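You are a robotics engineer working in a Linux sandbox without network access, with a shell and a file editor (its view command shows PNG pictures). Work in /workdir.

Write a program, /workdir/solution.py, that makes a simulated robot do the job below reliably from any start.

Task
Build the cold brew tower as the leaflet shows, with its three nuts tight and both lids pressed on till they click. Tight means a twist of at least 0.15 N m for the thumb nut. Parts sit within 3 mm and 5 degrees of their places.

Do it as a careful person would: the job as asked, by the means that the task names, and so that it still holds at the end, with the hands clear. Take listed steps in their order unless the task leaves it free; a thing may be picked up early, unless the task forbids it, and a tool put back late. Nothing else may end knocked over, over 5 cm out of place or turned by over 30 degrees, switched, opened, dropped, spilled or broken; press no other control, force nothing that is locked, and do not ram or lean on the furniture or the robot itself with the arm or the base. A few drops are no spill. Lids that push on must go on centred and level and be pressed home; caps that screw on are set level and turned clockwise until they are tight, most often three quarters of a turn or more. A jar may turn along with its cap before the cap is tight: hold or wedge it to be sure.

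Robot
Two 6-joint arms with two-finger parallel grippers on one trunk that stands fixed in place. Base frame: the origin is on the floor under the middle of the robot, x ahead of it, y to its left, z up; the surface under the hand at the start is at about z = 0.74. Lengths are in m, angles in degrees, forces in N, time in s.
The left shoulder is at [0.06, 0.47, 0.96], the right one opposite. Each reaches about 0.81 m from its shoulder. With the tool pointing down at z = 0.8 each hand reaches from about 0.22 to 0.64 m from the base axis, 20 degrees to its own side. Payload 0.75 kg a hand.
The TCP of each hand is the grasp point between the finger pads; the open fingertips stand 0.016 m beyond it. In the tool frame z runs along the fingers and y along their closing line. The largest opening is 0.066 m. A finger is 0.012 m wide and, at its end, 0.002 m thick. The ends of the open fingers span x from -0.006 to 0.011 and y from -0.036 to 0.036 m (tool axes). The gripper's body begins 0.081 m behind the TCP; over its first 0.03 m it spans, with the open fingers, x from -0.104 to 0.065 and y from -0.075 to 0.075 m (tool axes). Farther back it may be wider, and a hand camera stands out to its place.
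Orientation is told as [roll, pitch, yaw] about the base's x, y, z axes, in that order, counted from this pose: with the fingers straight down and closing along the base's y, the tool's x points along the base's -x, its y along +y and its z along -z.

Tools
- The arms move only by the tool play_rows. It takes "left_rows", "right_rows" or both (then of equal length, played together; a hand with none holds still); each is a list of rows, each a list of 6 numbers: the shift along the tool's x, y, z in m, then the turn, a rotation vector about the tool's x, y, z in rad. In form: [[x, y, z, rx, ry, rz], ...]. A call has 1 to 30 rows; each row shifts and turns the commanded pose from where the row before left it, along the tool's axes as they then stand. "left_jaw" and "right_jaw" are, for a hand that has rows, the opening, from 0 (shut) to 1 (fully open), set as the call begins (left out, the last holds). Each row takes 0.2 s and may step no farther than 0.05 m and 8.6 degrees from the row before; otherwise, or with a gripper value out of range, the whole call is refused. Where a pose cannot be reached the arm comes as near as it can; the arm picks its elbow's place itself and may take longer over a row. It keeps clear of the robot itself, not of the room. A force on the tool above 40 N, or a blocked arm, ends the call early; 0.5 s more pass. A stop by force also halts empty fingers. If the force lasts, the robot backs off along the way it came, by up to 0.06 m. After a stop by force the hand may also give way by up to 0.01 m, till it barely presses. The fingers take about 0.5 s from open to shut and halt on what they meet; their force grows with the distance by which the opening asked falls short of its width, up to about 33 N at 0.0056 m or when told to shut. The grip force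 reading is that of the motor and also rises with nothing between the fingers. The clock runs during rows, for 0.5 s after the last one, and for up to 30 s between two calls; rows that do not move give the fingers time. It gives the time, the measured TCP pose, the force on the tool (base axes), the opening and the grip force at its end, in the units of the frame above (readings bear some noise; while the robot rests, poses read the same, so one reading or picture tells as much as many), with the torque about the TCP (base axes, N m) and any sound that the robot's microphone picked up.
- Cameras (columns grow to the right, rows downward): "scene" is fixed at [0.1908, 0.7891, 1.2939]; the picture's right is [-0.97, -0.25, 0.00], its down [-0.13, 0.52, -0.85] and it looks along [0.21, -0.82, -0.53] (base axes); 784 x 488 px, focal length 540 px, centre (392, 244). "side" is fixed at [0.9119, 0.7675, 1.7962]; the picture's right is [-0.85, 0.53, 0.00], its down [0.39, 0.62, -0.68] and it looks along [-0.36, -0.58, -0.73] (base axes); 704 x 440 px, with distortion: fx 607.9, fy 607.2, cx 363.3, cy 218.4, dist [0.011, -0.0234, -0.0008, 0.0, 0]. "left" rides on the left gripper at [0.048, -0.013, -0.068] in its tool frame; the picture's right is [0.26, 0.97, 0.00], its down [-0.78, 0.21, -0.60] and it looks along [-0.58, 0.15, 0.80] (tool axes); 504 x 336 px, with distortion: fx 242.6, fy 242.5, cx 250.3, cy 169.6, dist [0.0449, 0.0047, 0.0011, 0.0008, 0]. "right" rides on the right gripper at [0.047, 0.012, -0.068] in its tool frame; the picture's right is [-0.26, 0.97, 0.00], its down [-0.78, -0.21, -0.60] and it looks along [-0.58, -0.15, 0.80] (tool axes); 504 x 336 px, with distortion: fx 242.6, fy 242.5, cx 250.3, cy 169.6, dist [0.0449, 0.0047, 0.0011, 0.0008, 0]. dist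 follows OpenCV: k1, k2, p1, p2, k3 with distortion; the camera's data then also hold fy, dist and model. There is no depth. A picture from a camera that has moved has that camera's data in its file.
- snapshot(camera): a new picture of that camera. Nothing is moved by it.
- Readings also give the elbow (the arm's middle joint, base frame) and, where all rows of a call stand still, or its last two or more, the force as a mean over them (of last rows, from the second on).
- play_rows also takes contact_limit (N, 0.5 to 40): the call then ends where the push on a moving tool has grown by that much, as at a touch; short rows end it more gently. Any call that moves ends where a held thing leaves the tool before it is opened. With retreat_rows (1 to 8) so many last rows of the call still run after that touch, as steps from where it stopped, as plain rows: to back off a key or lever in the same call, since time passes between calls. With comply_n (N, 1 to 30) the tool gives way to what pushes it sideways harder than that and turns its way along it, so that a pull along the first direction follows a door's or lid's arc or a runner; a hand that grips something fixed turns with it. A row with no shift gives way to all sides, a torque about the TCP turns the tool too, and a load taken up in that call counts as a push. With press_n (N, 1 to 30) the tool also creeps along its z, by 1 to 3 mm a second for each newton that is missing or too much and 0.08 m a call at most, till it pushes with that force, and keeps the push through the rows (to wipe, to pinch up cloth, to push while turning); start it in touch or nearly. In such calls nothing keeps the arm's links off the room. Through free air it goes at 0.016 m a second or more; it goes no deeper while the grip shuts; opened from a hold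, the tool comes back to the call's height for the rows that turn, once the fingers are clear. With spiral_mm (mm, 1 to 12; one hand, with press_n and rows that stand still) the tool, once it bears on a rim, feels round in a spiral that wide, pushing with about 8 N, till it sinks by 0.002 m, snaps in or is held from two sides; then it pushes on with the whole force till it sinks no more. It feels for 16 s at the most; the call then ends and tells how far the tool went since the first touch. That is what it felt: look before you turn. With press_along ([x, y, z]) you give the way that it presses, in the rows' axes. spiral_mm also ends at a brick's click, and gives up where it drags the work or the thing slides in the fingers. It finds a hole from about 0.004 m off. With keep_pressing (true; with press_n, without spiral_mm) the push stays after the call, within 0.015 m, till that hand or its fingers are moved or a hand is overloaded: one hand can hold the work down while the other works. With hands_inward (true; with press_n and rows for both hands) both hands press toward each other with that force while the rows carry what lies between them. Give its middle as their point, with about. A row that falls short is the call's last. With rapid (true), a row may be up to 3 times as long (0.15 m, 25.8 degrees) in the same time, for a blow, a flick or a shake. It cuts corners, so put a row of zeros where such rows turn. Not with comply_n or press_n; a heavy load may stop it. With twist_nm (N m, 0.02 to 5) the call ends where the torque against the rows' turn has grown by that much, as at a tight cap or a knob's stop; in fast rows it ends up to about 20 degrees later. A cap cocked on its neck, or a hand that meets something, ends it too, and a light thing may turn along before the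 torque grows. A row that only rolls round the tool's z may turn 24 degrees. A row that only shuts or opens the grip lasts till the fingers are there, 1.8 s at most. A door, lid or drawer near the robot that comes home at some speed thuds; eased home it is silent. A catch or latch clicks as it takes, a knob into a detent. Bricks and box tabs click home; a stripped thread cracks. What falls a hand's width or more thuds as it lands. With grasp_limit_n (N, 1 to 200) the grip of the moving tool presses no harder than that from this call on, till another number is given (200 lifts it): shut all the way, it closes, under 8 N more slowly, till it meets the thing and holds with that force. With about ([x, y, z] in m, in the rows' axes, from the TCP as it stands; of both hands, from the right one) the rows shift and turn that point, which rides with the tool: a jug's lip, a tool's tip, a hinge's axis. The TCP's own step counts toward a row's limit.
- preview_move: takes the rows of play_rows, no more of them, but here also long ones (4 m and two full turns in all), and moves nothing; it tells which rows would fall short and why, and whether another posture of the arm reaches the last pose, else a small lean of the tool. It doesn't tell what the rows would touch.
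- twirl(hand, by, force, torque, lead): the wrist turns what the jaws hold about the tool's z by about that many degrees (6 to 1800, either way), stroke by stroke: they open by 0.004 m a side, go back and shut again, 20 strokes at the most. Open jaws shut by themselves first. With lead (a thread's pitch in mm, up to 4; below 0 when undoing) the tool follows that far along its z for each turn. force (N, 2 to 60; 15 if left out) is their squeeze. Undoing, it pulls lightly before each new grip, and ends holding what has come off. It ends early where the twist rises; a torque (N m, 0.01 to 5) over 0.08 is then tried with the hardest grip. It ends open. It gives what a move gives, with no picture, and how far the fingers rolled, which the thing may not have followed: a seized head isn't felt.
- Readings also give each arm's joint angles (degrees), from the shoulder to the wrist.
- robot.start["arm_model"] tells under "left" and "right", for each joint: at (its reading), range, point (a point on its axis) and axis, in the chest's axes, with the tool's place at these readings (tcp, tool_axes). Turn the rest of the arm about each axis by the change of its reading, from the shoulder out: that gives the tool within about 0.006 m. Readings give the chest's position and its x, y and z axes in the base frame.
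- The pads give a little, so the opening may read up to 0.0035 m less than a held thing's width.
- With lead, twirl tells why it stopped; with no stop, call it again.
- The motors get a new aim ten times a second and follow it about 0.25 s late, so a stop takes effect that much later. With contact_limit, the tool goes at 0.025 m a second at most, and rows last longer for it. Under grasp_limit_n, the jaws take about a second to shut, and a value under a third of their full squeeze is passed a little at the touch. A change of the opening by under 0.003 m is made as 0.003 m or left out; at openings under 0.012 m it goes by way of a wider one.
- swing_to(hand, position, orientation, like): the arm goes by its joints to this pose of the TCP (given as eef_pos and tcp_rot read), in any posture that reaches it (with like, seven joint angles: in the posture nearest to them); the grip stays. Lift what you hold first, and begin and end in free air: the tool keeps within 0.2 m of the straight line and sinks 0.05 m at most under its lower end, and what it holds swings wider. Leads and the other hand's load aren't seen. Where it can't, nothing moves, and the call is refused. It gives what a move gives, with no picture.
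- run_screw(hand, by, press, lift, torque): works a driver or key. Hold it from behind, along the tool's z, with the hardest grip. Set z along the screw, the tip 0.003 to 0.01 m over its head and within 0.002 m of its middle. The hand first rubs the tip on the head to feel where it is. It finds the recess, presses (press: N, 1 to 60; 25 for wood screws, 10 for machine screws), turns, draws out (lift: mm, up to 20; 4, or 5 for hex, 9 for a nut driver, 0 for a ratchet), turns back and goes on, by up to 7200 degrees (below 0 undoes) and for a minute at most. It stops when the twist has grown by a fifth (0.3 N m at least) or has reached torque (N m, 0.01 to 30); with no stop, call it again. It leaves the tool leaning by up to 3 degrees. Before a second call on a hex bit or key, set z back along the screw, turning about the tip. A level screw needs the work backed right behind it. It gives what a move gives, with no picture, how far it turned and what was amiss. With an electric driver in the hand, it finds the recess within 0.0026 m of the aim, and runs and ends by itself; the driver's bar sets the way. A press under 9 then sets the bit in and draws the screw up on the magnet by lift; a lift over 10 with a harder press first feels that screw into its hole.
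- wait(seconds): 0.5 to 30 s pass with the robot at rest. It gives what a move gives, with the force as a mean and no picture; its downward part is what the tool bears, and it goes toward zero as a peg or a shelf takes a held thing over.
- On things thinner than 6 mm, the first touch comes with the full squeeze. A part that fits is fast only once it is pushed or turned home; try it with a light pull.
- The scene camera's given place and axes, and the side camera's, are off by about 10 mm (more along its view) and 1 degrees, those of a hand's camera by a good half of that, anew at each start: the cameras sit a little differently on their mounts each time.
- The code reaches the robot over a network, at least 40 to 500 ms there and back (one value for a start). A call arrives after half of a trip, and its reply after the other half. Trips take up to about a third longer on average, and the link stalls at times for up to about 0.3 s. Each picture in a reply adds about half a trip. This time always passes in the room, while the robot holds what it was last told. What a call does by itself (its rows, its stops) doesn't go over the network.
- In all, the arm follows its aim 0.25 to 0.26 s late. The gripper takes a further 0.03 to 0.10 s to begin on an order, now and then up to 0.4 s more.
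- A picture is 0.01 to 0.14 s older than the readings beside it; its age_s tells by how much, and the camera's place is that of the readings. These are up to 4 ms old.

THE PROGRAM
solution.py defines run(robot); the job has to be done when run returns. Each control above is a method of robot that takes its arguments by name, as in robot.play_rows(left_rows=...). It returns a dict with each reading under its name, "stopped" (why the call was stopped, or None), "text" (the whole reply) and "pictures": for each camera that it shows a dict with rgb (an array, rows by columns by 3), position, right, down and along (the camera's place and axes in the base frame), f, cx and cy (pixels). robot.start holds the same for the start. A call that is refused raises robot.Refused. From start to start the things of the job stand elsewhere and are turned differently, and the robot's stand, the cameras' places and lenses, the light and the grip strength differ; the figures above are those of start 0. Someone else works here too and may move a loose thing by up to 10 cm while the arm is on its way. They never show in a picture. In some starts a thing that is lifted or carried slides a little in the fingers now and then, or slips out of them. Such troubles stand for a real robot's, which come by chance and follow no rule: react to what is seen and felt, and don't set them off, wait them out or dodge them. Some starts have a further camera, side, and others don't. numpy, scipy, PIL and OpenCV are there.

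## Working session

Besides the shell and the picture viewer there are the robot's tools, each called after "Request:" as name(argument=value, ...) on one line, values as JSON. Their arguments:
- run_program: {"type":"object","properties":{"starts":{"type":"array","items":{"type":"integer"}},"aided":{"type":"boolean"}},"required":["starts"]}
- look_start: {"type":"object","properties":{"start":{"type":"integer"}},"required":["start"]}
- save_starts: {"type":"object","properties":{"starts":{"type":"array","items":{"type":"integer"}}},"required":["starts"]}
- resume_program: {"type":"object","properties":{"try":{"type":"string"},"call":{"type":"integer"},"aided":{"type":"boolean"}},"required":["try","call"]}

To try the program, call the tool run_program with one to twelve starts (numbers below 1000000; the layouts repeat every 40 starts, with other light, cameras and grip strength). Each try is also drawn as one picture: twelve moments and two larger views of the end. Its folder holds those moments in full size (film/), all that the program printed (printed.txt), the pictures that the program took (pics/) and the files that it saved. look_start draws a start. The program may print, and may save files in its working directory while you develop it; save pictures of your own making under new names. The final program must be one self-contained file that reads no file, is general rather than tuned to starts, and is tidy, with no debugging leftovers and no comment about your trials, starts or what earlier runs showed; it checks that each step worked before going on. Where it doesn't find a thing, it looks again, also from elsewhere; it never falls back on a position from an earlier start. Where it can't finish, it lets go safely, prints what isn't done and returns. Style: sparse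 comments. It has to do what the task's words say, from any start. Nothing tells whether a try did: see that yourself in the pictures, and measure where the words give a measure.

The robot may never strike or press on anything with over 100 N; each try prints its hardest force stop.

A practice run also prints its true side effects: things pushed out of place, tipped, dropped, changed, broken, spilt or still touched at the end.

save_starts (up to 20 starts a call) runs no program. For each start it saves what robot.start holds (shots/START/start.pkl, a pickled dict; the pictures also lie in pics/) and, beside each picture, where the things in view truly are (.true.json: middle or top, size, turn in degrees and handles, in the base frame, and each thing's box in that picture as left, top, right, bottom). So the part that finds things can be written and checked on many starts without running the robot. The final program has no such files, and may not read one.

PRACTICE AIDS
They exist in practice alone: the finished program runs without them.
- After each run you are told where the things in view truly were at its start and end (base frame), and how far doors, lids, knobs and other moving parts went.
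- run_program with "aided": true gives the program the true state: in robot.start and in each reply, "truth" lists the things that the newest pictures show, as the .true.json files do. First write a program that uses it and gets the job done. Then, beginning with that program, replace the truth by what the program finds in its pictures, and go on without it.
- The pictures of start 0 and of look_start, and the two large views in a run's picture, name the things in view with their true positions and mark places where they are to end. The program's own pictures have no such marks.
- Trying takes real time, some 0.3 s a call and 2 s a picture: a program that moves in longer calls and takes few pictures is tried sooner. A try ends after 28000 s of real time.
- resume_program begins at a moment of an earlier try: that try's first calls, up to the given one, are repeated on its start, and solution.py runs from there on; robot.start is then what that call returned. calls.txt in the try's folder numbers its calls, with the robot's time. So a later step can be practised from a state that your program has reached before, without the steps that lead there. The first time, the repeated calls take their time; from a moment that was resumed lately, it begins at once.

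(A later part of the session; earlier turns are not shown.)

```bash
cd /workdir; wc -l src/*.py; cat src/a_kin.py src/b_space.py
```

```text
   184 src/a_kin.py
   151 src/b_space.py
   189 src/c_arm.py
   285 src/d_view.py
    95 src/e_parts.py
   200 src/f_fit.py
   129 src/g_find.py
   159 src/h_bench.py
    74 src/i_grips.py
   289 src/j_hands.py
   530 src/k_tower.py
  2285 total
"""Builds the cold brew tower with two arms, guided by the hand cameras."""
import collections
import functools
import itertools

import cv2
import numpy as np
from scipy import ndimage, sparse
from scipy.spatial import ConvexHull, cKDTree
from scipy.spatial.transform import Rotation

MM = 0.001
DEG = np.pi / 180
UP = np.array([0.0, 0.0, 1.0])
TABLE, TRAY = 0.74, 0.745


class Trouble(Exception):
    pass


class Halted(Trouble):
    pass


# ---------------------------------------------------------------- kinematics

SHOULDER = {"left": np.array([0.06, 0.47, 0.96]), "right": np.array([0.06, -0.47, 0.96])}
SENSE = {"left": np.array([-1, 1, 1, -1, 1, -1.0]), "right": np.ones(6)}
UPPER_ARM, FOREARM, HAND = np.array([0.05955, 0.0, 0.3]), 0.3, 0.19974
LOWEST = np.radians([-110, -60, 22, -160, -80, -162])
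HIGHEST = np.radians([110, 66, 160, 160, 119, 162])
DOWN = np.diag([-1.0, 1.0, -1.0])


def norm(v):
    return np.linalg.norm(v, axis=-1)


def unit(v):
    return v / norm(v)[..., None]


def turn(axis, angle):
    c, s = np.cos(angle), np.sin(angle)
    i, j = (axis + 1) % 3, (axis + 2) % 3
    m = np.zeros(np.shape(angle) + (3, 3))
    m[..., axis, axis] = 1
    m[..., i, i], m[..., j, j], m[..., j, i], m[..., i, j] = c, c, s, -s
    return m


def from_rotvec(v):
    return Rotation.from_rotvec(v).as_matrix()


def to_rotvec(m):
    return Rotation.from_matrix(m).as_rotvec()


def frame(rotation=None, position=(0, 0, 0)):
    rotation = np.eye(3) if rotation is None else rotation
    t = np.zeros(np.broadcast_shapes(rotation.shape[:-2], np.shape(position)[:-1]) + (4, 4))
    t[..., :3, :3], t[..., :3, 3], t[..., 3, 3] = rotation, position, 1
    return t


def inverse(t):
    return np.linalg.inv(t)


def carry(t, points):
    return np.asarray(points) @ np.swapaxes(t[..., :3, :3], -1, -2) + (
        t[..., None, :3, 3] if t.ndim > 2 else t[:3, 3])


def shifted(t, shift):
    return frame(t[..., :3, :3], t[..., :3, 3] + shift)


def heading(angle):
    return np.array([np.cos(angle), np.sin(angle), 0.0])


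def bearing(v):
    return np.arctan2(v[1], v[0])


def wrap(angle, period=2 * np.pi):
    return (angle + period / 2) % period - period / 2


def aim(azimuth, tilt, roll=0.0):
    """Tool axes with the fingers leaning by tilt from straight down towards azimuth."""
    return turn(2, azimuth) @ turn(1, -tilt) @ DOWN @ turn(2, roll)


def links(hand, q):
    """The tool's pose, a point on each joint's axis, and the axes."""
    q = np.asarray(q)
    waist = turn(2, q[..., 0])
    upper = waist @ turn(1, q[..., 1])
    fore = upper @ turn(1, q[..., 2])
    rolled = fore @ turn(2, q[..., 3])
    tool = rolled @ turn(1, q[..., 4]) @ turn(2, q[..., 5])
    elbow = SHOULDER[hand] + upper @ UPPER_ARM
    wrist = elbow + FOREARM * fore[..., 2]
    shoulder = SHOULDER[hand] + 0 * elbow
    points = np.stack([shoulder, shoulder, elbow, wrist, wrist, wrist], -2)
    axes = np.stack([waist[..., 2], waist[..., 1], waist[..., 1], fore[..., 2], rolled[..., 1], tool[..., 2]], -2)
    return frame(tool, wrist + HAND * tool[..., 2]), points, axes


def forward(hand, q):
    return links(hand, q)[0]


def jacobian(hand, q, point=None):
    pose, points, axes = links(hand, q)
    point = pose[:3, 3] if point is None else point
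    return np.hstack([np.cross(axes, point - points), axes]).T


def joints(hand, pose, like=None):
    """Elbow-up joint angles for a pose, the wrist as near to like as it gets; None out of reach."""
    r = pose[:3, :3]
    w = pose[:3, 3] - HAND * r[:, 2] - SHOULDER[hand]
    d, upper = norm(w), norm(UPPER_ARM)
    if not 0.1 < d < upper + FOREARM:
        return None
    slope = np.arctan2(np.hypot(w[0], w[1]), w[2])
    q0 = bearing(w)
    q1 = slope - np.arccos((upper**2 + d * d - FOREARM**2) / (2 * upper * d)) - np.arctan2(UPPER_ARM[0], UPPER_ARM[2])
    q2 = slope + np.arccos((FOREARM**2 + d * d - upper**2) / (2 * FOREARM * d)) - q1
    m = (turn(2, q0) @ turn(1, q1 + q2)).T @ r
    near = 0.0 if like is None else like[3]
    q3 = near + wrap(np.arctan2(m[1, 2], m[0, 2]) - near, np.pi)
    m = turn(2, q3).T @ m
    q4 = np.arctan2(m[0, 2], m[2, 2])
    m = turn(1, q4).T @ m
    q5 = np.arctan2(m[1, 0], m[0, 0])
    return np.array([q0, q1, q2, q3, q4, q5 if like is None else like[5] + wrap(q5 - like[5])])


def gravity_torque(hand, q):
    pose, points, axes = links(hand, q)
    elbow, wrist, along = points[..., 2, :], points[..., 3, :], pose[..., :3, 2]
    masses = [(0.8, (SHOULDER[hand] + elbow) / 2, 2), (0.7, 0.39 * elbow + 0.61 * wrist, 3),
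              (0.75, wrist + 0.084 * along, 5)]
    return sum(-9.81 * mass * np.cross(axes, centre[..., None, :] - points)[..., 2] * (np.arange(6) < count)
               for mass, centre, count in masses)


def blend(start, end, count):
    """Poses evenly spaced from start (left out) to end."""
    t = np.arange(1, count + 1)[:, None] / count
    spin = to_rotvec(end[:3, :3] @ start[:3, :3].T)
    return frame(from_rotvec(t * spin) @ start[:3, :3], start[:3, 3] + t * (end[:3, 3] - start[:3, 3]))


def twisted(pose, twist):
    """A pose shifted and turned in its own axes."""
    return pose @ frame(from_rotvec(twist[3:]), twist[:3])


def apart(a, b):
    """Distance and angle between two poses."""
    return norm(a[..., :3, 3] - b[..., :3, 3]), norm(to_rotvec(a[..., :3, :3] @ np.swapaxes(b[..., :3, :3], -1, -2)))


def trace(hand, poses, like=None):
    """Joint angles through a row of poses; None if one is out of reach."""
    path = []
    for pose in poses:
        like = joints(hand, pose, like)
        if like is None:
            return None
        path.append(like)


def leeway(path):
    """The least angle between a path and the ends of the joints' travel."""
    return min((path - LOWEST).min(), (HIGHEST - path).min())


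# ---------------------------------------------------------------- clearance

# Cross-sections (z, x from, x to, y from, y to) in mm, in the axes of the right tool.
FINGER = [(16, -2, 8.5, 0, 2), (0, -8, 13, 0, 10), (-20, -17, 20, 1, 19), (-40, -25, 27, 2, 25),
          (-55, -30, 29, 3, 28), (-81, -21, 20, 3, 28)]
PALM = [[(-79, -26, 24, -75, 75), (-100, -30, 27, -75, 75), (-109, -30, 20, -75, 75)],
        [(-106, -40, 14, -20, 20), (-145, -43, 24, -27, 27), (-228, -30, 30, -32, 32)],
        [(-68, 55, 59, 4, 24), (-79, 44, 66, 4, 24), (-91, 48, 54, 4, 24)],
        [(-79, 20, 50, 8, 20), (-88, 20, 50, 8, 20)],
        [(-98, -110, -104, -23, 23), (-116, -121, -56, -23, 23), (-123, -123, -56, -23, 23), (-139, -92, -78, -23, 23)],
        [(-113, -70, -38, -16, 16), (-134, -70, -38, -16, 16)]]
FULLY_OPEN = 0.066
LINK_RADIUS = 0.04


def pieces(hand, width):
    half = width / MM / 2
    fingers = [[(z, x0, x1, side * (half + y0), side * (half + y1)) for z, x0, x1, y0, y1 in FINGER] for side in (1, -1)]
    mirror = np.array([1, 1, 1, 1, 1] if hand == "right" else [1, 1, 1, -1, -1])
    return [np.array(piece) * mirror * MM for piece in fingers + PALM]


def spaced(a, b, step):
    return np.linspace(a, b, int(np.ceil(np.max(np.abs(np.subtract(b, a))) / step)) + 1)


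def skin(sections, step):
    points = []
    levels = np.vstack([spaced(a, b, step)[1:] for a, b in zip(sections, sections[1:])])
    for i, (z, x0, x1, y0, y1) in enumerate([sections[0], *levels]):
        x, y = np.meshgrid(spaced(x0, x1, step), spaced(y0, y1, step))
        outside = np.ones(x.shape, bool)
        outside[1:-1, 1:-1] = i in (0, len(levels))
        points.append(np.column_stack([x[outside], y[outside], np.full(outside.sum(), z)]))
    return np.vstack(points)


@functools.lru_cache(None)
def hand_points(hand, width_mm, fine):
    steps = [0.005, 0.005, 0.009, 0.014, 0.008, 0.01, 0.009, 0.01] if fine else [0.02] * 8
    return np.vstack([skin(piece, step) for piece, step in zip(pieces(hand, width_mm * MM), steps)])


@functools.lru_cache(None)
def hand_planes(hand, width_mm):
    return [ConvexHull(skin(piece, 1.0)).equations for piece in pieces(hand, width_mm * MM)]


def gap_to_rings(points, rings):
    """Distance from points to upright rings, each (x, y, inner radius, outer radius, low, high)."""
    if not len(rings):
        return np.ones(points.shape[:-1])
    x, y, z = np.moveaxis(points.astype(np.float32), -1, 0)[..., None]
    cx, cy, inner, outer, low, high = np.asarray(rings, np.float32).T
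    r = np.sqrt((x - cx) ** 2 + (y - cy) ** 2)
    return np.maximum(np.maximum(r - outer, inner - r), np.maximum(z - high, low - z)).min(-1)


def gap_to_segment(points, a, b):
    t = np.clip((points - a) @ (b - a) / ((b - a) @ (b - a)), 0, 1)
    return norm(points - a - t[..., None] * (b - a))


class Space:
    """What one arm has to keep clear of, as things stand now."""

    def __init__(self, arm, rings, leaflet, width=None, load=True, other=True):
        self.hand, self.leaflet = arm.hand, leaflet
        self.rings = np.array([[*SHOULDER[h][:2], 0, 0.085, 0, 0.99] for h in SHOULDER] + list(rings))
        self.points = {fine: arm.points(fine, width, load) for fine in (True, False)}
        poses = np.array([arm.partner.pose, *arm.partner.ahead])
        self.other = other and cKDTree(carry(poses, arm.partner.points(True)).reshape(-1, 3))
        self.other_links = links(arm.partner.hand, arm.partner.q)[1][[0, 2, 3]]

    def gap(self, points):
        x, y, z = np.moveaxis(points, -1, 0)
        centre, normal = self.leaflet
        behind = np.maximum((centre - points) @ normal, np.maximum(z - 1.01, np.abs(y - centre[1]) - 0.24))
        gap = np.minimum(np.minimum(z - TABLE + 0.006, behind), np.maximum(x - 0.19, z - 0.84))
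        near = norm(self.rings[:, :2] - points.reshape(-1, 3)[:, :2].mean(0)) < self.rings[:, 3] + 0.33
        gap = np.minimum(gap, gap_to_rings(points, self.rings[near]))
        for a, b in zip(self.other_links, self.other_links[1:]):
            gap = np.minimum(gap, gap_to_segment(points, a, b) - LINK_RADIUS)
        if self.other:
            gap = np.minimum(gap, self.other.query(points, distance_upper_bound=0.08)[0])
        return gap

    def clearance(self, q, fine=True):
        tool, (shoulder, _, elbow, wrist, _, _), _ = links(self.hand, q)
        points = carry(tool, self.points[fine])
        forearm = self.gap(np.linspace(elbow, wrist, 10)).min() - LINK_RADIUS
        own = gap_to_segment(points, shoulder, elbow).min() - LINK_RADIUS
        return min(self.gap(points).min(), forearm, own)

    def free(self, a, b, margin):
        """Whether the joints can go straight from a to b."""
        lever = np.array([0.75, 0.75, 0.55, 0.2, 0.22, 0.12]) @ np.abs(b - a)
        t = 0.0
        while t < 1:
            q = a + t * (b - a)
            gap = self.clearance(q, False) - 0.012
            if gap < margin:
                gap = self.clearance(q)
            if gap < margin:
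                return False
            t += max(min(gap, 0.06) - margin / 2, 0.008) / max(lever, 1e-6)
        return True

    def route(self, start, goal, patience=600):
        """Corners of a free path for the joints, both ends included."""
        ends = min(self.clearance(start), self.clearance(goal))
        margin = min(0.022, 0.8 * ends) if ends > 0 else ends - MM
        if self.free(start, goal, margin):
            return [start, goal]
        trees = [[[start]], [[goal]]]
        for tree, height in itertools.product(trees, (0.04, 0.1, 0.18, 0.27)):
            root = tree[0][0]
            for back in (0.0, 0.4, 1.0):
                pose = forward(self.hand, root)
                q = joints(self.hand, shifted(pose, height * (UP - back * heading(root[0]))), root)
                if q is not None and leeway(q) > 0 and self.free(root, q, margin):
                    tree.append([root, q])
                    break
        pairs = sorted(itertools.product(*trees), key=lambda pair: len(pair[0]) + len(pair[1]))
        for out, back in pairs[1:]:
            if self.free(out[-1], back[-1], margin):
                return out + back[::-1]
        return self.wander(trees, margin, patience)

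    def wander(self, trees, margin, patience):
        rng = np.random.default_rng(0)
        for step in range(patience):
            mine, theirs = trees[step % 2], trees[1 - step % 2]
            wish = rng.uniform(LOWEST, HIGHEST) * [0.7, 0.7, 0.9, 0.6, 1, 0.7]
            branch = min(mine, key=lambda b: norm(b[-1] - wish))
            q = branch[-1] + (wish - branch[-1]) * min(1, rng.uniform(0.15, 1) / norm(wish - branch[-1]))
            if leeway(q) < 0 or not self.free(branch[-1], q, margin):
                continue
            mine.append(branch + [q])
            meeting = min(theirs, key=lambda b: norm(b[-1] - q))
            if self.free(q, meeting[-1], margin):
                path = (mine[-1] + meeting[::-1])[::-1 if step % 2 else 1]
                short = path[:1]
                while len(path) > 1:
                    path = path[next(i for i in range(len(path) - 1, 0, -1)
                                     if i == 1 or self.free(path[0], path[i], margin)):]
                    short.append(path[0])
                return short
        raise Trouble(f"no free way for the {self.hand} arm")
```

```bash
cd /workdir; cat src/c_arm.py src/d_view.py
```

```text
# ---------------------------------------------------------------- arms

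SINGULAR = 7 * DEG
STIFFNESS = np.array([3.3, 3.3, 3.0, 1.95, 1.95, 1.0]) / DEG


def from_reading(position, angles):
    return frame(Rotation.from_euler("xyz", angles, degrees=True).as_matrix() @ DOWN, position)


def lag(hand, q):
    """How far gravity carries each joint past its order, and how far friction holds it back."""
    load = gravity_torque(hand, q)
    sag = load * [0, 0.143, 0.15, 1.3, 0.5, 0] + [0, 0.25, 0, 0, 0, 0]
    band = np.abs(load) * [0, 0.0925, 0, 0, 0, 0] + [0.24, 0.05, 0.48, 0.1, 0.15, 0.5]
    return sag * DEG, band * DEG


class Arm:
    """One arm, moved in terms of its true joint angles."""

    def __init__(self, robot, hand):
        self.robot, self.hand = robot, hand
        self.partner = self.load = self.grip = self.aimed = self.way_out = None
        self.offset, self.push, self.bias = np.zeros((3, 6))
        self.fingers, self.white = np.zeros(3), np.ones(3)
        self.in_step, self.ahead = False, []
        self.heard = ""
        self.read(robot.start)
        self.lens = robot.start["pictures"][hand]
        self.mount = self.nominal_mount = inverse(self.pose) @ camera_pose(self.lens)

    @property
    def q(self):
        return self.reading + self.offset

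    @property
    def pose(self):
        return forward(self.hand, self.q)

    def points(self, fine, width=None, load=True):
        points = hand_points(self.hand, round((self.width if width is None else width) / MM), fine) + self.fingers
        return np.vstack([points, carry(self.load.seat, self.load.shape.skin)]) if load and self.load else points

    def read(self, reply):
        q = np.radians(np.delete(reply[self.hand + "_joint angles"], 2)) * SENSE[self.hand]
        told, model = from_reading(reply[self.hand + "_eef_pos"], reply[self.hand + "_tcp_rot"]), forward(self.hand, q)
        miss = np.r_[told[:3, 3] - model[:3, 3], to_rotvec(told[:3, :3] @ model[:3, :3].T)]
        weight = np.repeat([10.0, 1.0], 3)
        j = jacobian(self.hand, q) * weight[:, None]
        self.reading = q + np.linalg.solve(j.T @ j + np.eye(6), j.T @ (miss * weight))
        self.width = reply[self.hand + "_grip_width"]
        self.force, self.torque = (np.array(reply[f"{self.hand}_wrist_{kind}"]) for kind in ("force", "torque"))

    def take(self, reply, both=False):
        self.read(reply)
        self.partner.read(reply)
        self.heard += str(reply.get("heard") or "")
        amiss = reply["stopped"] or next((key for key in reply if "out of reach" in key), None)
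        for arm in (self, self.partner)[:1 + both] if amiss else ():
            arm.aimed = forward(arm.hand, arm.reading - lag(arm.hand, arm.q)[0])
            arm.in_step, arm.push = False, np.zeros(6)
        for arm in (self, self.partner):
            if arm.load and (arm.width < max(arm.grip.width - 7 * MM, 0.7 * MM) or arm is self and "left the tool" in str(amiss)):
                say('DROPPED', arm.load.name, arm.load.place * 1000, arm.width, amiss)  #D
                amiss = f"the {arm.load.name} has slipped from the fingers"
                arm.load.astray = True
                arm.unload(frame(None, [*arm.load.place[:2], TABLE]))
        if amiss:
            raise Halted(str(amiss))

    def unload(self, pose):
        self.load.holder, self.load.seat, self.load = None, pose, None

    def orders(self, path):
        """Orders that bring the joints along a path in spite of sag and friction."""
        sag, band = lag(self.hand, path)
        at, orders = self.q, []
        for q, down, drag in zip(path, sag, band):
            moving = np.abs(q - at) > 0.045 * DEG
            self.push = np.where(moving, np.sign(q - at) * drag, self.push)
            at = np.where(moving, q, at)
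            orders.append(at - self.offset - down + self.push + self.bias)
        return np.array(orders)

    def swing(self, q):
        order = self.orders(np.array([q]))[0]
        pose = forward(self.hand, order)
        angles = Rotation.from_matrix(pose[:3, :3] @ DOWN.T).as_euler("xyz", degrees=True)
        like = np.insert(np.degrees(order) * SENSE[self.hand], 2, 0)
        reply = self.robot.swing_to(hand=self.hand, position=pose[:3, 3].tolist(), orientation=angles.tolist(),
                                    like=like.tolist())
        self.aimed, self.in_step = pose, True
        self.take(reply)

    def rows(self, orders):
        """Orders as rows, which the robot takes to four decimals."""
        rows = []
        for goal in forward(self.hand, orders):
            distance, angle = apart(self.aimed, goal)
            for pose in blend(self.aimed, goal, 1 + int(max(distance / 0.048, angle / (8.4 * DEG)))):
                step = inverse(self.aimed) @ pose
                rows.append(np.r_[step[:3, 3], to_rotvec(step[:3, :3])].round(4))
                self.aimed = twisted(self.aimed, rows[-1])
        return np.array(rows)

    def send(self, orders, partners=None, rest=2, **options):
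        """Plays orders, perhaps with the other arm's, and then rests for some rows."""
        rows = {arm.hand + "_rows": arm.rows(own) for arm, own in ((self, orders), (self.partner, partners)) if own is not None}
        count = max(map(len, rows.values())) + rest
        for part in np.array_split(np.arange(count), 1 + (count - 1) // 30):
            chunks = {key: np.pad(own, ((0, count), (0, 0)))[part].tolist() for key, own in rows.items()}
            self.take(self.robot.play_rows(**chunks, **options), len(rows) > 1)

    def follow(self, path, speed=0.18, **options):
        """Goes through a dense path of joint angles, easing in and out."""
        path = np.vstack([self.q, path])
        poses = forward(self.hand, path)
        distance, angle = apart(poses[:-1], poses[1:])
        effort = np.maximum(np.maximum(distance, 0.27 * angle), 0.2 * np.abs(np.diff(path, axis=0)).max(1))
        rows = np.r_[0, np.cumsum(effort / (0.2 * speed) + 1e-9)]
        count = int(rows[-1] + (2.5 if speed > 0.05 else 1))
        pace = np.minimum(np.minimum(np.arange(count) + 1, count - np.arange(count)), 3 if speed > 0.05 else 1)
        marks = np.cumsum(pace) / pace.sum() * rows[-1]
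        self.send(self.orders(np.column_stack([np.interp(marks, rows, angles) for angles in path.T])), **options)

    def go(self, goal, speed=0.18):
        """Straight in the joints; the stretch where the wrist is straight is left to swing_to."""
        self.bias = np.zeros(6)
        if not self.in_step:
            self.swing(self.q)
        start = self.q
        if start[4] * goal[4] < 0 or min(abs(start[4]), abs(goal[4])) < SINGULAR:
            line = np.linspace(start, goal, 100)
            inside = np.flatnonzero(np.abs(line[:, 4]) < SINGULAR)
            if inside[0] > 10:
                self.follow(line[:inside[0]], speed)
            if inside[-1] > 85:
                return self.swing(goal)
            self.swing(line[inside[-1]])
        self.follow(np.linspace(self.q, goal, 30), speed)

    def line(self, goal, speed=0.08):
        """The tool goes straight to a pose."""
        distance, angle = apart(self.pose, goal)
        path = trace(self.hand, blend(self.pose, goal, 1 + int(max(distance / 0.005, angle / (2 * DEG)))), self.q)
        if path is None or leeway(path) < -2 * DEG:
            raise Trouble(f"out of the {self.hand} arm's reach")
        self.follow(path, speed)

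    def settle(self, goal, within=0.6 * MM, tries=6, point=(0, 0, 0)):
        """Small moves till a point that rides with the tool is where the goal has it; tells whether it got there."""
        q = joints(self.hand, goal, self.q)
        if q is None:
            raise Trouble(f"out of the {self.hand} arm's reach")
        for attempt in range(tries + 1):
            miss = norm((carry(self.pose, point) - carry(goal, point)) * [1, 1, 0.4])
            if miss < within or attempt == tries:
                return miss < 2 * within
            self.push = np.zeros(6)
            self.send(self.orders(np.array([q])), rest=1)
            self.bias = np.clip(self.bias + 0.3 * (q - self.q), -0.4 * DEG, 0.4 * DEG)

    def bear(self, pose, point, force):
        """Gives each joint the lead with which a point of the tool, held up at this pose, pushes straight down."""
        q = joints(self.hand, pose, self.q)
        lead = jacobian(self.hand, q, carry(pose, point))[:3].T @ (-force * UP) / STIFFNESS
        self.send(np.array([q - self.offset - lag(self.hand, q)[0] + lead]))

    def jaws(self, width, force=200.0):
        jaw = float(np.clip(width / FULLY_OPEN, 0, 1))
        self.take(self.robot.play_rows(**{self.hand + "_rows": [[0.0] * 6], self.hand + "_jaw": jaw},
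                                       grasp_limit_n=force))

    def look(self):
        picture = self.robot.snapshot(camera=self.hand)["pictures"][self.hand]
        reading = joints(self.hand, camera_pose(picture) @ inverse(self.nominal_mount), self.reading)
        if reading is not None and np.abs(reading - self.reading).max() < 4 * DEG:
            self.reading = reading
        return View(self, picture)

    def glimpse(self, q):
        """The view that the camera would have at these joint angles."""
        view = View(self, self.lens)
        view.readings[self.hand] = q - self.offset
        view.locate()
        return view


# ---------------------------------------------------------------- cameras

GAMMA = 0.7


def camera_pose(picture):
    u, _, v = np.linalg.svd(np.column_stack([picture["right"], picture["down"], picture["along"]]))
    return frame(u @ v, picture["position"])


class View:
    """A picture of a hand's camera, with the state of both arms."""

    def __init__(self, arm, picture):
        self.arm, self.rgb = arm, np.asarray(picture["rgb"])
        self.focal = np.array([picture["f"], picture.get("fy", picture["f"])])
        self.centre = np.array([picture["cx"], picture["cy"]])
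        self.bend = np.asarray(picture.get("dist", np.zeros(5)), float)
        self.readings = {a.hand: a.reading for a in (arm, arm.partner)}
        self.widths = {a.hand: a.width for a in (arm, arm.partner)}
        self.play = np.zeros(6)
        self.locate()

    def tones(self):
        """The picture with its dark parts lifted, so that their edges count as much."""
        return (255 * (self.rgb / 255) ** GAMMA).astype(np.float32)

    def locate(self):
        arm = self.arm
        self.tools = {a.hand: forward(a.hand, self.readings[a.hand] + a.offset) for a in (arm, arm.partner)}
        self.q = self.readings[arm.hand] + arm.offset + self.play
        self.pose = forward(arm.hand, self.q) @ arm.mount
        self.eye = self.pose[:3, 3]

    def move(self, by):
        """Corrects where the camera and its hand are thought to have been."""
        self.pose, self.tools = by @ self.pose, {**self.tools, self.arm.hand: by @ self.tools[self.arm.hand]}
        self.eye = self.pose[:3, 3]

    def project(self, points):
        """Pixels of points; those behind or far beside the camera end outside the picture."""
        p = (points - self.eye) @ self.pose[:3, :3]
        depth = np.maximum(p[..., 2], 0.5 * np.hypot(p[..., 0], p[..., 1]) + 1e-9)
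        x, y = p[..., 0] / depth, p[..., 1] / depth
        k1, k2, p1, p2, k3 = self.bend
        r = x * x + y * y
        gain = 1 + r * (k1 + r * (k2 + r * k3))
        return self.centre + self.focal * np.stack([x * gain + 2 * p1 * x * y + p2 * (r + 2 * x * x),
                                                    y * gain + 2 * p2 * x * y + p1 * (r + 2 * y * y)], -1)

    def straightened(self, pixels):
        matrix = np.column_stack([np.vstack([np.diag(self.focal), [0, 0]]), [*self.centre, 1]])
        return cv2.undistortPoints(np.reshape(pixels, (-1, 1, 2)).astype(float), matrix, self.bend).reshape(-1, 2)

    def onto(self, flat, centre, normal):
        """Where the rays through straightened pixels meet a plane."""
        rays = np.column_stack([flat, np.ones(len(flat))]) @ self.pose[:3, :3].T
        return self.eye + rays * ((centre - self.eye) @ normal / (rays @ normal))[:, None]

    def sample(self, image, pixels, order=cv2.INTER_LINEAR):
        grid = np.asarray(pixels, np.float32)
        return cv2.remap(image, grid if grid.ndim == 3 else grid[:, None], None, order).reshape(
            grid.shape[:-1] + image.shape[2:])


def sighting(arm, point, azimuth, slant, distance, roll=0.0, low=12 * DEG):
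    """The tool's pose from which its camera sees a point, low off the picture's middle and so clear of the fingers.

    slant is the angle between the line of sight and straight down."""
    sight = turn(1, low) @ arm.mount[:3, 2]
    axis = np.cross(sight, UP)
    axes = aim(azimuth, slant, roll)
    rotation = axes @ from_rotvec(unit(axis) * np.arcsin(norm(axis)))
    return frame(rotation, point - distance * axes[:, 2] - rotation @ arm.mount[:3, 3])


# ---------------------------------------------------------------- calibration on the leaflet

PRIOR = np.r_[np.full(6, 3 * DEG), np.full(3, 7 * MM), np.full(3, 0.6 * DEG)]
ENCODER = 0.035 * DEG


def camera_jacobian(arm, q):
    """The camera's shift and turn, in its own axes, for the joints' and the mount's errors."""
    pose = forward(arm.hand, q) @ arm.mount
    return np.hstack([np.kron(np.eye(2), pose[:3, :3].T) @ jacobian(arm.hand, q, pose[:3, 3]), np.eye(6)])


def skew(v):
    return np.cross(np.eye(3), v[..., None, :])


def telling_poses(arm, space, centre, count, rng):
    """Postures with the leaflet in view that together tell most about the arm's errors."""
    pool = []
    for azimuth, slant, distance, roll, aside in rng.uniform([-75, 25, 0.24, -65, -0.08], [75, 72, 0.5, 65, 0.08], (900, 5)):
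        q = joints(arm.hand, sighting(arm, centre + [0, aside, 0], azimuth * DEG, slant * DEG, distance, roll * DEG))
        if q is not None and leeway(q) > 8 * DEG and q[4] > 20 * DEG and space.clearance(q, False) > 0.02:
            pose = forward(arm.hand, q) @ arm.mount
            back, lever = pose[:3, :3].T, pose[:3, 3] - centre
            world = np.block([[back, -back @ skew(lever), (back @ lever)[:, None]], [0 * back, back, np.zeros((3, 1))]])
            j = camera_jacobian(arm, q)
            noise = ENCODER**2 * j[:, :6] @ j[:, :6].T + np.diag(np.repeat([0.2 * MM, 0.04 * DEG], 3) ** 2)
            j = np.hstack([j, world])
            pool.append((q, j.T @ np.linalg.solve(noise, j)))
    known, chosen = np.diag(np.r_[PRIOR**-2, np.ones(7)]), []
    for _ in range(min(count, len(pool))):
        q, gain = pool.pop(int(np.argmax([np.linalg.slogdet(known + gain)[1] for _, gain in pool])))
        known = known + gain
        chosen.append(q)
    tour = [arm.q]
    while chosen:
        tour.append(chosen.pop(int(np.argmin([np.abs(q - tour[-1]).max() for q in chosen]))))
    return tour[1:]


def grey_and_mask(view):
    grey = view.rgb.mean(2).astype(np.float32)
    dark = (grey < 0.4 * np.percentile(grey, 97)).astype(np.uint8)
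    return grey, 1 - cv2.dilate(cv2.morphologyEx(dark, cv2.MORPH_OPEN, np.ones((7, 7))), np.ones((7, 7)))


def matched_points(views, leaflet):
    """Sightings (view, point, straightened pixel) of features that two pictures share."""
    sift, found = cv2.SIFT_create(900, contrastThreshold=0.015), []
    for view in views:
        grey, mask = grey_and_mask(view)
        keys, codes = sift.detectAndCompute(grey.astype(np.uint8), mask)
        if len(keys) > 20:
            flat = view.straightened(np.array([key.pt for key in keys]) - 0.25)
            found.append((view, flat, np.sqrt(codes / codes.sum(1, keepdims=True))))
    sightings, points = {view: ([], []) for view in views}, []
    for (one, flat_a, codes_a), (two, flat_b, codes_b) in itertools.combinations(found, 2):
        alike = codes_a @ codes_b.T
        best = alike.argmax(1)
        second, first = np.sqrt(np.maximum(2 - 2 * np.partition(alike, -2, 1)[:, -2:], 0)).T
        a = np.flatnonzero((first < 0.8 * second) & (alike.argmax(0)[best] == np.arange(len(best))))
        if len(a) < 18:
            continue
        agree = cv2.findHomography(flat_a[a], flat_b[best[a]], cv2.RANSAC, 1.2 / one.focal[0])[1]
        a = a[agree.ravel() > 0] if agree is not None else []
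        if len(a) < 18:
            continue
        a = a[np.linspace(0, len(a) - 1, 14).astype(int)]
        here, there = one.onto(flat_a[a], *leaflet), two.onto(flat_b[best[a]], *leaflet)
        if np.median(norm(here - there)) < 0.15:
            for view, flat in ((one, flat_a[a]), (two, flat_b[best[a]])):
                sightings[view][0].extend(range(len(points), len(points) + len(a)))
                sightings[view][1].extend(flat)
            points.extend((here + there) / 2)
    return sightings, np.array(points)


def tracked_points(views, leaflet):
    """Sightings of corners in a mosaic of the leaflet, to a small part of a pixel."""
    centre, normal = leaflet
    across = unit(np.cross(normal, UP))
    axes = np.array([across, np.cross(normal, across)]) * MM
    size = np.array([520, 380])
    grid = centre + (np.dstack(np.meshgrid(*map(np.arange, size))) - size / 2) @ axes
    layers = []
    for view in views:
        pixels = view.project(grid)
        grey, mask = grey_and_mask(view)
        grey, mask = view.sample(grey, pixels, cv2.INTER_CUBIC), view.sample(mask, pixels, cv2.INTER_NEAREST)
        light = cv2.GaussianBlur(grey * mask, (0, 0), 8) / (cv2.GaussianBlur(mask * 1.0, (0, 0), 8) + 1e-6)
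        reach = norm(grid - view.eye)
        grain = reach / view.focal[0] / MM / np.maximum((grid - view.eye) @ normal / reach, 0.05) ** 0.7
        layers.append((((grey / (light + 5) - 1) * mask).astype(np.float32), mask, grain, grey))
    weights = [mask / grain**3 for _, mask, grain, _ in layers]
    mosaic, shade = (np.float32(sum(w * layer[k] for w, layer in zip(weights, layers)) / (sum(weights) + 1e-9)) for k in (0, 3))
    paper = (shade > 0.8 * np.percentile(shade, 90)).astype(np.uint8)
    paper = cv2.erode(cv2.morphologyEx(paper, cv2.MORPH_CLOSE, np.ones((41, 41))), np.ones((15, 15)))
    corners = cv2.goodFeaturesToTrack(mosaic, 300, 0.02, 12, mask=paper, blockSize=9)
    if corners is None:
        raise Trouble("the leaflet can't be made out")
    sightings = {}
    for view, (layer, mask, grain, _) in zip(views, layers):
        soft = cv2.GaussianBlur(mosaic, (0, 0), np.clip(0.6 * np.median(grain), 0.5, 3))
        pair = [np.clip(128 + 200 * image, 0, 255).astype(np.uint8) for image in (soft, layer)]
        moved, kept, _ = cv2.calcOpticalFlowPyrLK(*pair, corners, None, winSize=(21, 21), maxLevel=1, criteria=(3, 30, 0.005))
        whole = cv2.erode(mask, np.ones((25, 25)))
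        ids = [i for i, (old, new) in enumerate(zip(corners[:, 0].tolist(), moved[:, 0].tolist()))
               if kept[i] and whole[int(old[1]), int(old[0])] and cv2.matchTemplate(
                   cv2.getRectSubPix(soft, (21, 21), old), cv2.getRectSubPix(layer, (21, 21), new), cv2.TM_CCOEFF_NORMED) > 0.85]
        if len(ids) >= 12:
            sightings[view] = (ids, view.straightened(view.project(centre + (moved[ids, 0] - size / 2) @ axes)))
    return sightings, centre + (corners[:, 0] - size / 2) @ axes


def reprojection(p, flat, focal, scale):
    """For points in a camera's axes: the misses in pixels, and misses and slopes weighted against outliers."""
    seen = p[:, :2] / p[:, 2:]
    miss = (flat - seen) * focal
    weight = (1 / np.hypot(scale, norm(miss)))[:, None]
    slope = np.dstack([np.broadcast_to(np.eye(2), (len(p), 2, 2)), -seen]) * (focal * weight / p[:, 2:])[..., None]
    return norm(miss), (miss * weight).ravel(), slope, np.dstack([-slope, slope @ skew(p)])


def solve_bundle(normal, right, free):
    """Solves normal equations whose unknowns after the first free ones are points that don't share terms."""
    normal = normal.tocsr()
    points, mixed = normal[free:, free:].tobsr((3, 3)), normal[free:, :free]
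    points.data = np.linalg.inv(points.data)
    carried = points @ mixed
    head = np.linalg.solve((normal[:free, :free] - mixed.T @ carried).toarray(), right[:free] - carried.T @ right[free:])
    return np.r_[head, points @ right[free:] - carried @ head]


def adjust(arms, sightings, points, scales):
    """Bundle adjustment of joint offsets, camera mounts and points; gives the points that fit well."""
    views = [view for view, (ids, _) in sightings.items() if len(ids)]
    if min(sum(view.arm is arm for view in views) for arm in arms) < 4:
        raise Trouble("the leaflet is seen too seldom")
    first, free = points.copy(), 24 + 6 * len(views)
    stiffness = np.r_[PRIOR, PRIOR, np.full(free - 24, ENCODER), np.full(points.size, 0.1)] ** -2
    for scale in scales:
        blocks, misses, fits = [], [], np.zeros(len(points))
        for k, view in enumerate(views):
            ids, flat = map(np.array, sightings[view])
            off, miss, slope, camera = reprojection((points[ids] - view.eye) @ view.pose[:3, :3], flat, view.focal[0], scale)
            np.add.at(fits, ids, off < 2 * scale)
            camera = camera @ camera_jacobian(view.arm, view.q)
            values = np.dstack([camera, camera[..., :6], slope @ view.pose[:3, :3].T]).reshape(-1, 21)
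            own = np.r_[12 * arms.index(view.arm) + np.arange(12), 24 + 6 * k + np.arange(6)]
            columns = np.repeat(np.column_stack([np.tile(own, (len(ids), 1)), free + 3 * ids[:, None] + np.arange(3)]), 2, 0)
            blocks.append(sparse.csr_matrix((values.ravel(), columns.ravel(), 21 * np.arange(len(values) + 1)),
                                            (len(values), len(stiffness))))
            misses.append(miss)
        drift = [inverse(arm.nominal_mount) @ arm.mount for arm in arms]
        state = np.concatenate([np.r_[arm.offset, d[:3, 3], to_rotvec(d[:3, :3])] for arm, d in zip(arms, drift)]
                               + [view.play for view in views] + [(points - first).ravel()])
        j = sparse.vstack(blocks)
        step = solve_bundle(j.T @ j + sparse.diags(stiffness), j.T @ np.concatenate(misses) - stiffness * state, free)
        for arm, change in zip(arms, step[:24].reshape(2, 12)):
            arm.offset, arm.mount = arm.offset + change[:6], twisted(arm.mount, change[6:])
        for view, change in zip(views, step[24:free].reshape(-1, 6)):
            view.play = view.play + change
        for view in sightings:
            view.locate()
        points = points + step[free:].reshape(-1, 3)
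    return points[fits >= 2], np.sqrt(np.mean([view.play**2 for view in views]))


def plane_through(points, centre, normal):
    for slack in (0.06, 0.02, 0.008, 0.003):
        near = points[np.abs((points - centre) @ normal) < slack]
        if len(near) < 40:
            raise Trouble("the leaflet can't be made out")
        centre = near.mean(0)
        normal = np.linalg.svd(near - centre, full_matrices=False)[2][2]
    middle = np.percentile(near, [2, 98], axis=0).mean(0)
    return middle - normal * ((middle - centre) @ normal), normal * np.sign(normal[0])


def calibrate(arms, views, leaflet):
    """Finds the arms' and cameras' errors; gives the leaflet's middle and normal."""
    points, _ = adjust(arms, *matched_points(views, leaflet), scales=(20, 10, 5, 3, 2, 1, 1, 0.5, 0.5))
    leaflet = plane_through(points, np.median(points, 0), leaflet[1])
    for _ in range(2):
        points, play = adjust(arms, *tracked_points(views, leaflet), scales=(1, 0.4, 0.2, 0.2))
        leaflet = plane_through(points, *leaflet)
    if play > 1.5 * ENCODER:
        raise Trouble("the cameras and the joints don't agree")
    return leaflet


def finger_offset(views):
    """How far the open fingertips, as their own camera sees them, lie off their places in the tool."""
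    grey = np.percentile([view.rgb.mean(2) for view in views], 85, axis=0).astype(np.float32)
    view, arm, tips, pixels = views[0], views[0].arm, [], []
    for side in (1, -1):
        tips.append(np.array([8, side * (arm.width / MM / 2 + 0.4), 15.8]) * MM)
        corner, *edges = view.project(carry(forward(arm.hand, view.q), tips[-1] + np.array(
            [[0, 0, 0], [-10, 0, 0], [3, 5 * side, -12]]) * MM))
        around = corner + np.dstack(np.meshgrid(*[np.arange(-20, 20, 0.2)] * 2))
        patch = view.sample(grey, around, cv2.INTER_CUBIC)
        dark = around[patch <= np.percentile(patch, [3, 60]).mean()]
        pixels.append(dark[np.argsort(dark @ unit(edges - corner).sum(0))[:12]].mean(0))
    _, miss, slope, _ = reprojection(carry(inverse(arm.mount), tips), view.straightened(pixels), view.focal[0], 100)
    offset = arm.mount[:3, :3] @ np.linalg.lstsq(slope.reshape(-1, 3), miss, rcond=None)[0]
    return offset if norm(offset) < 5 * MM else np.zeros(3)
```

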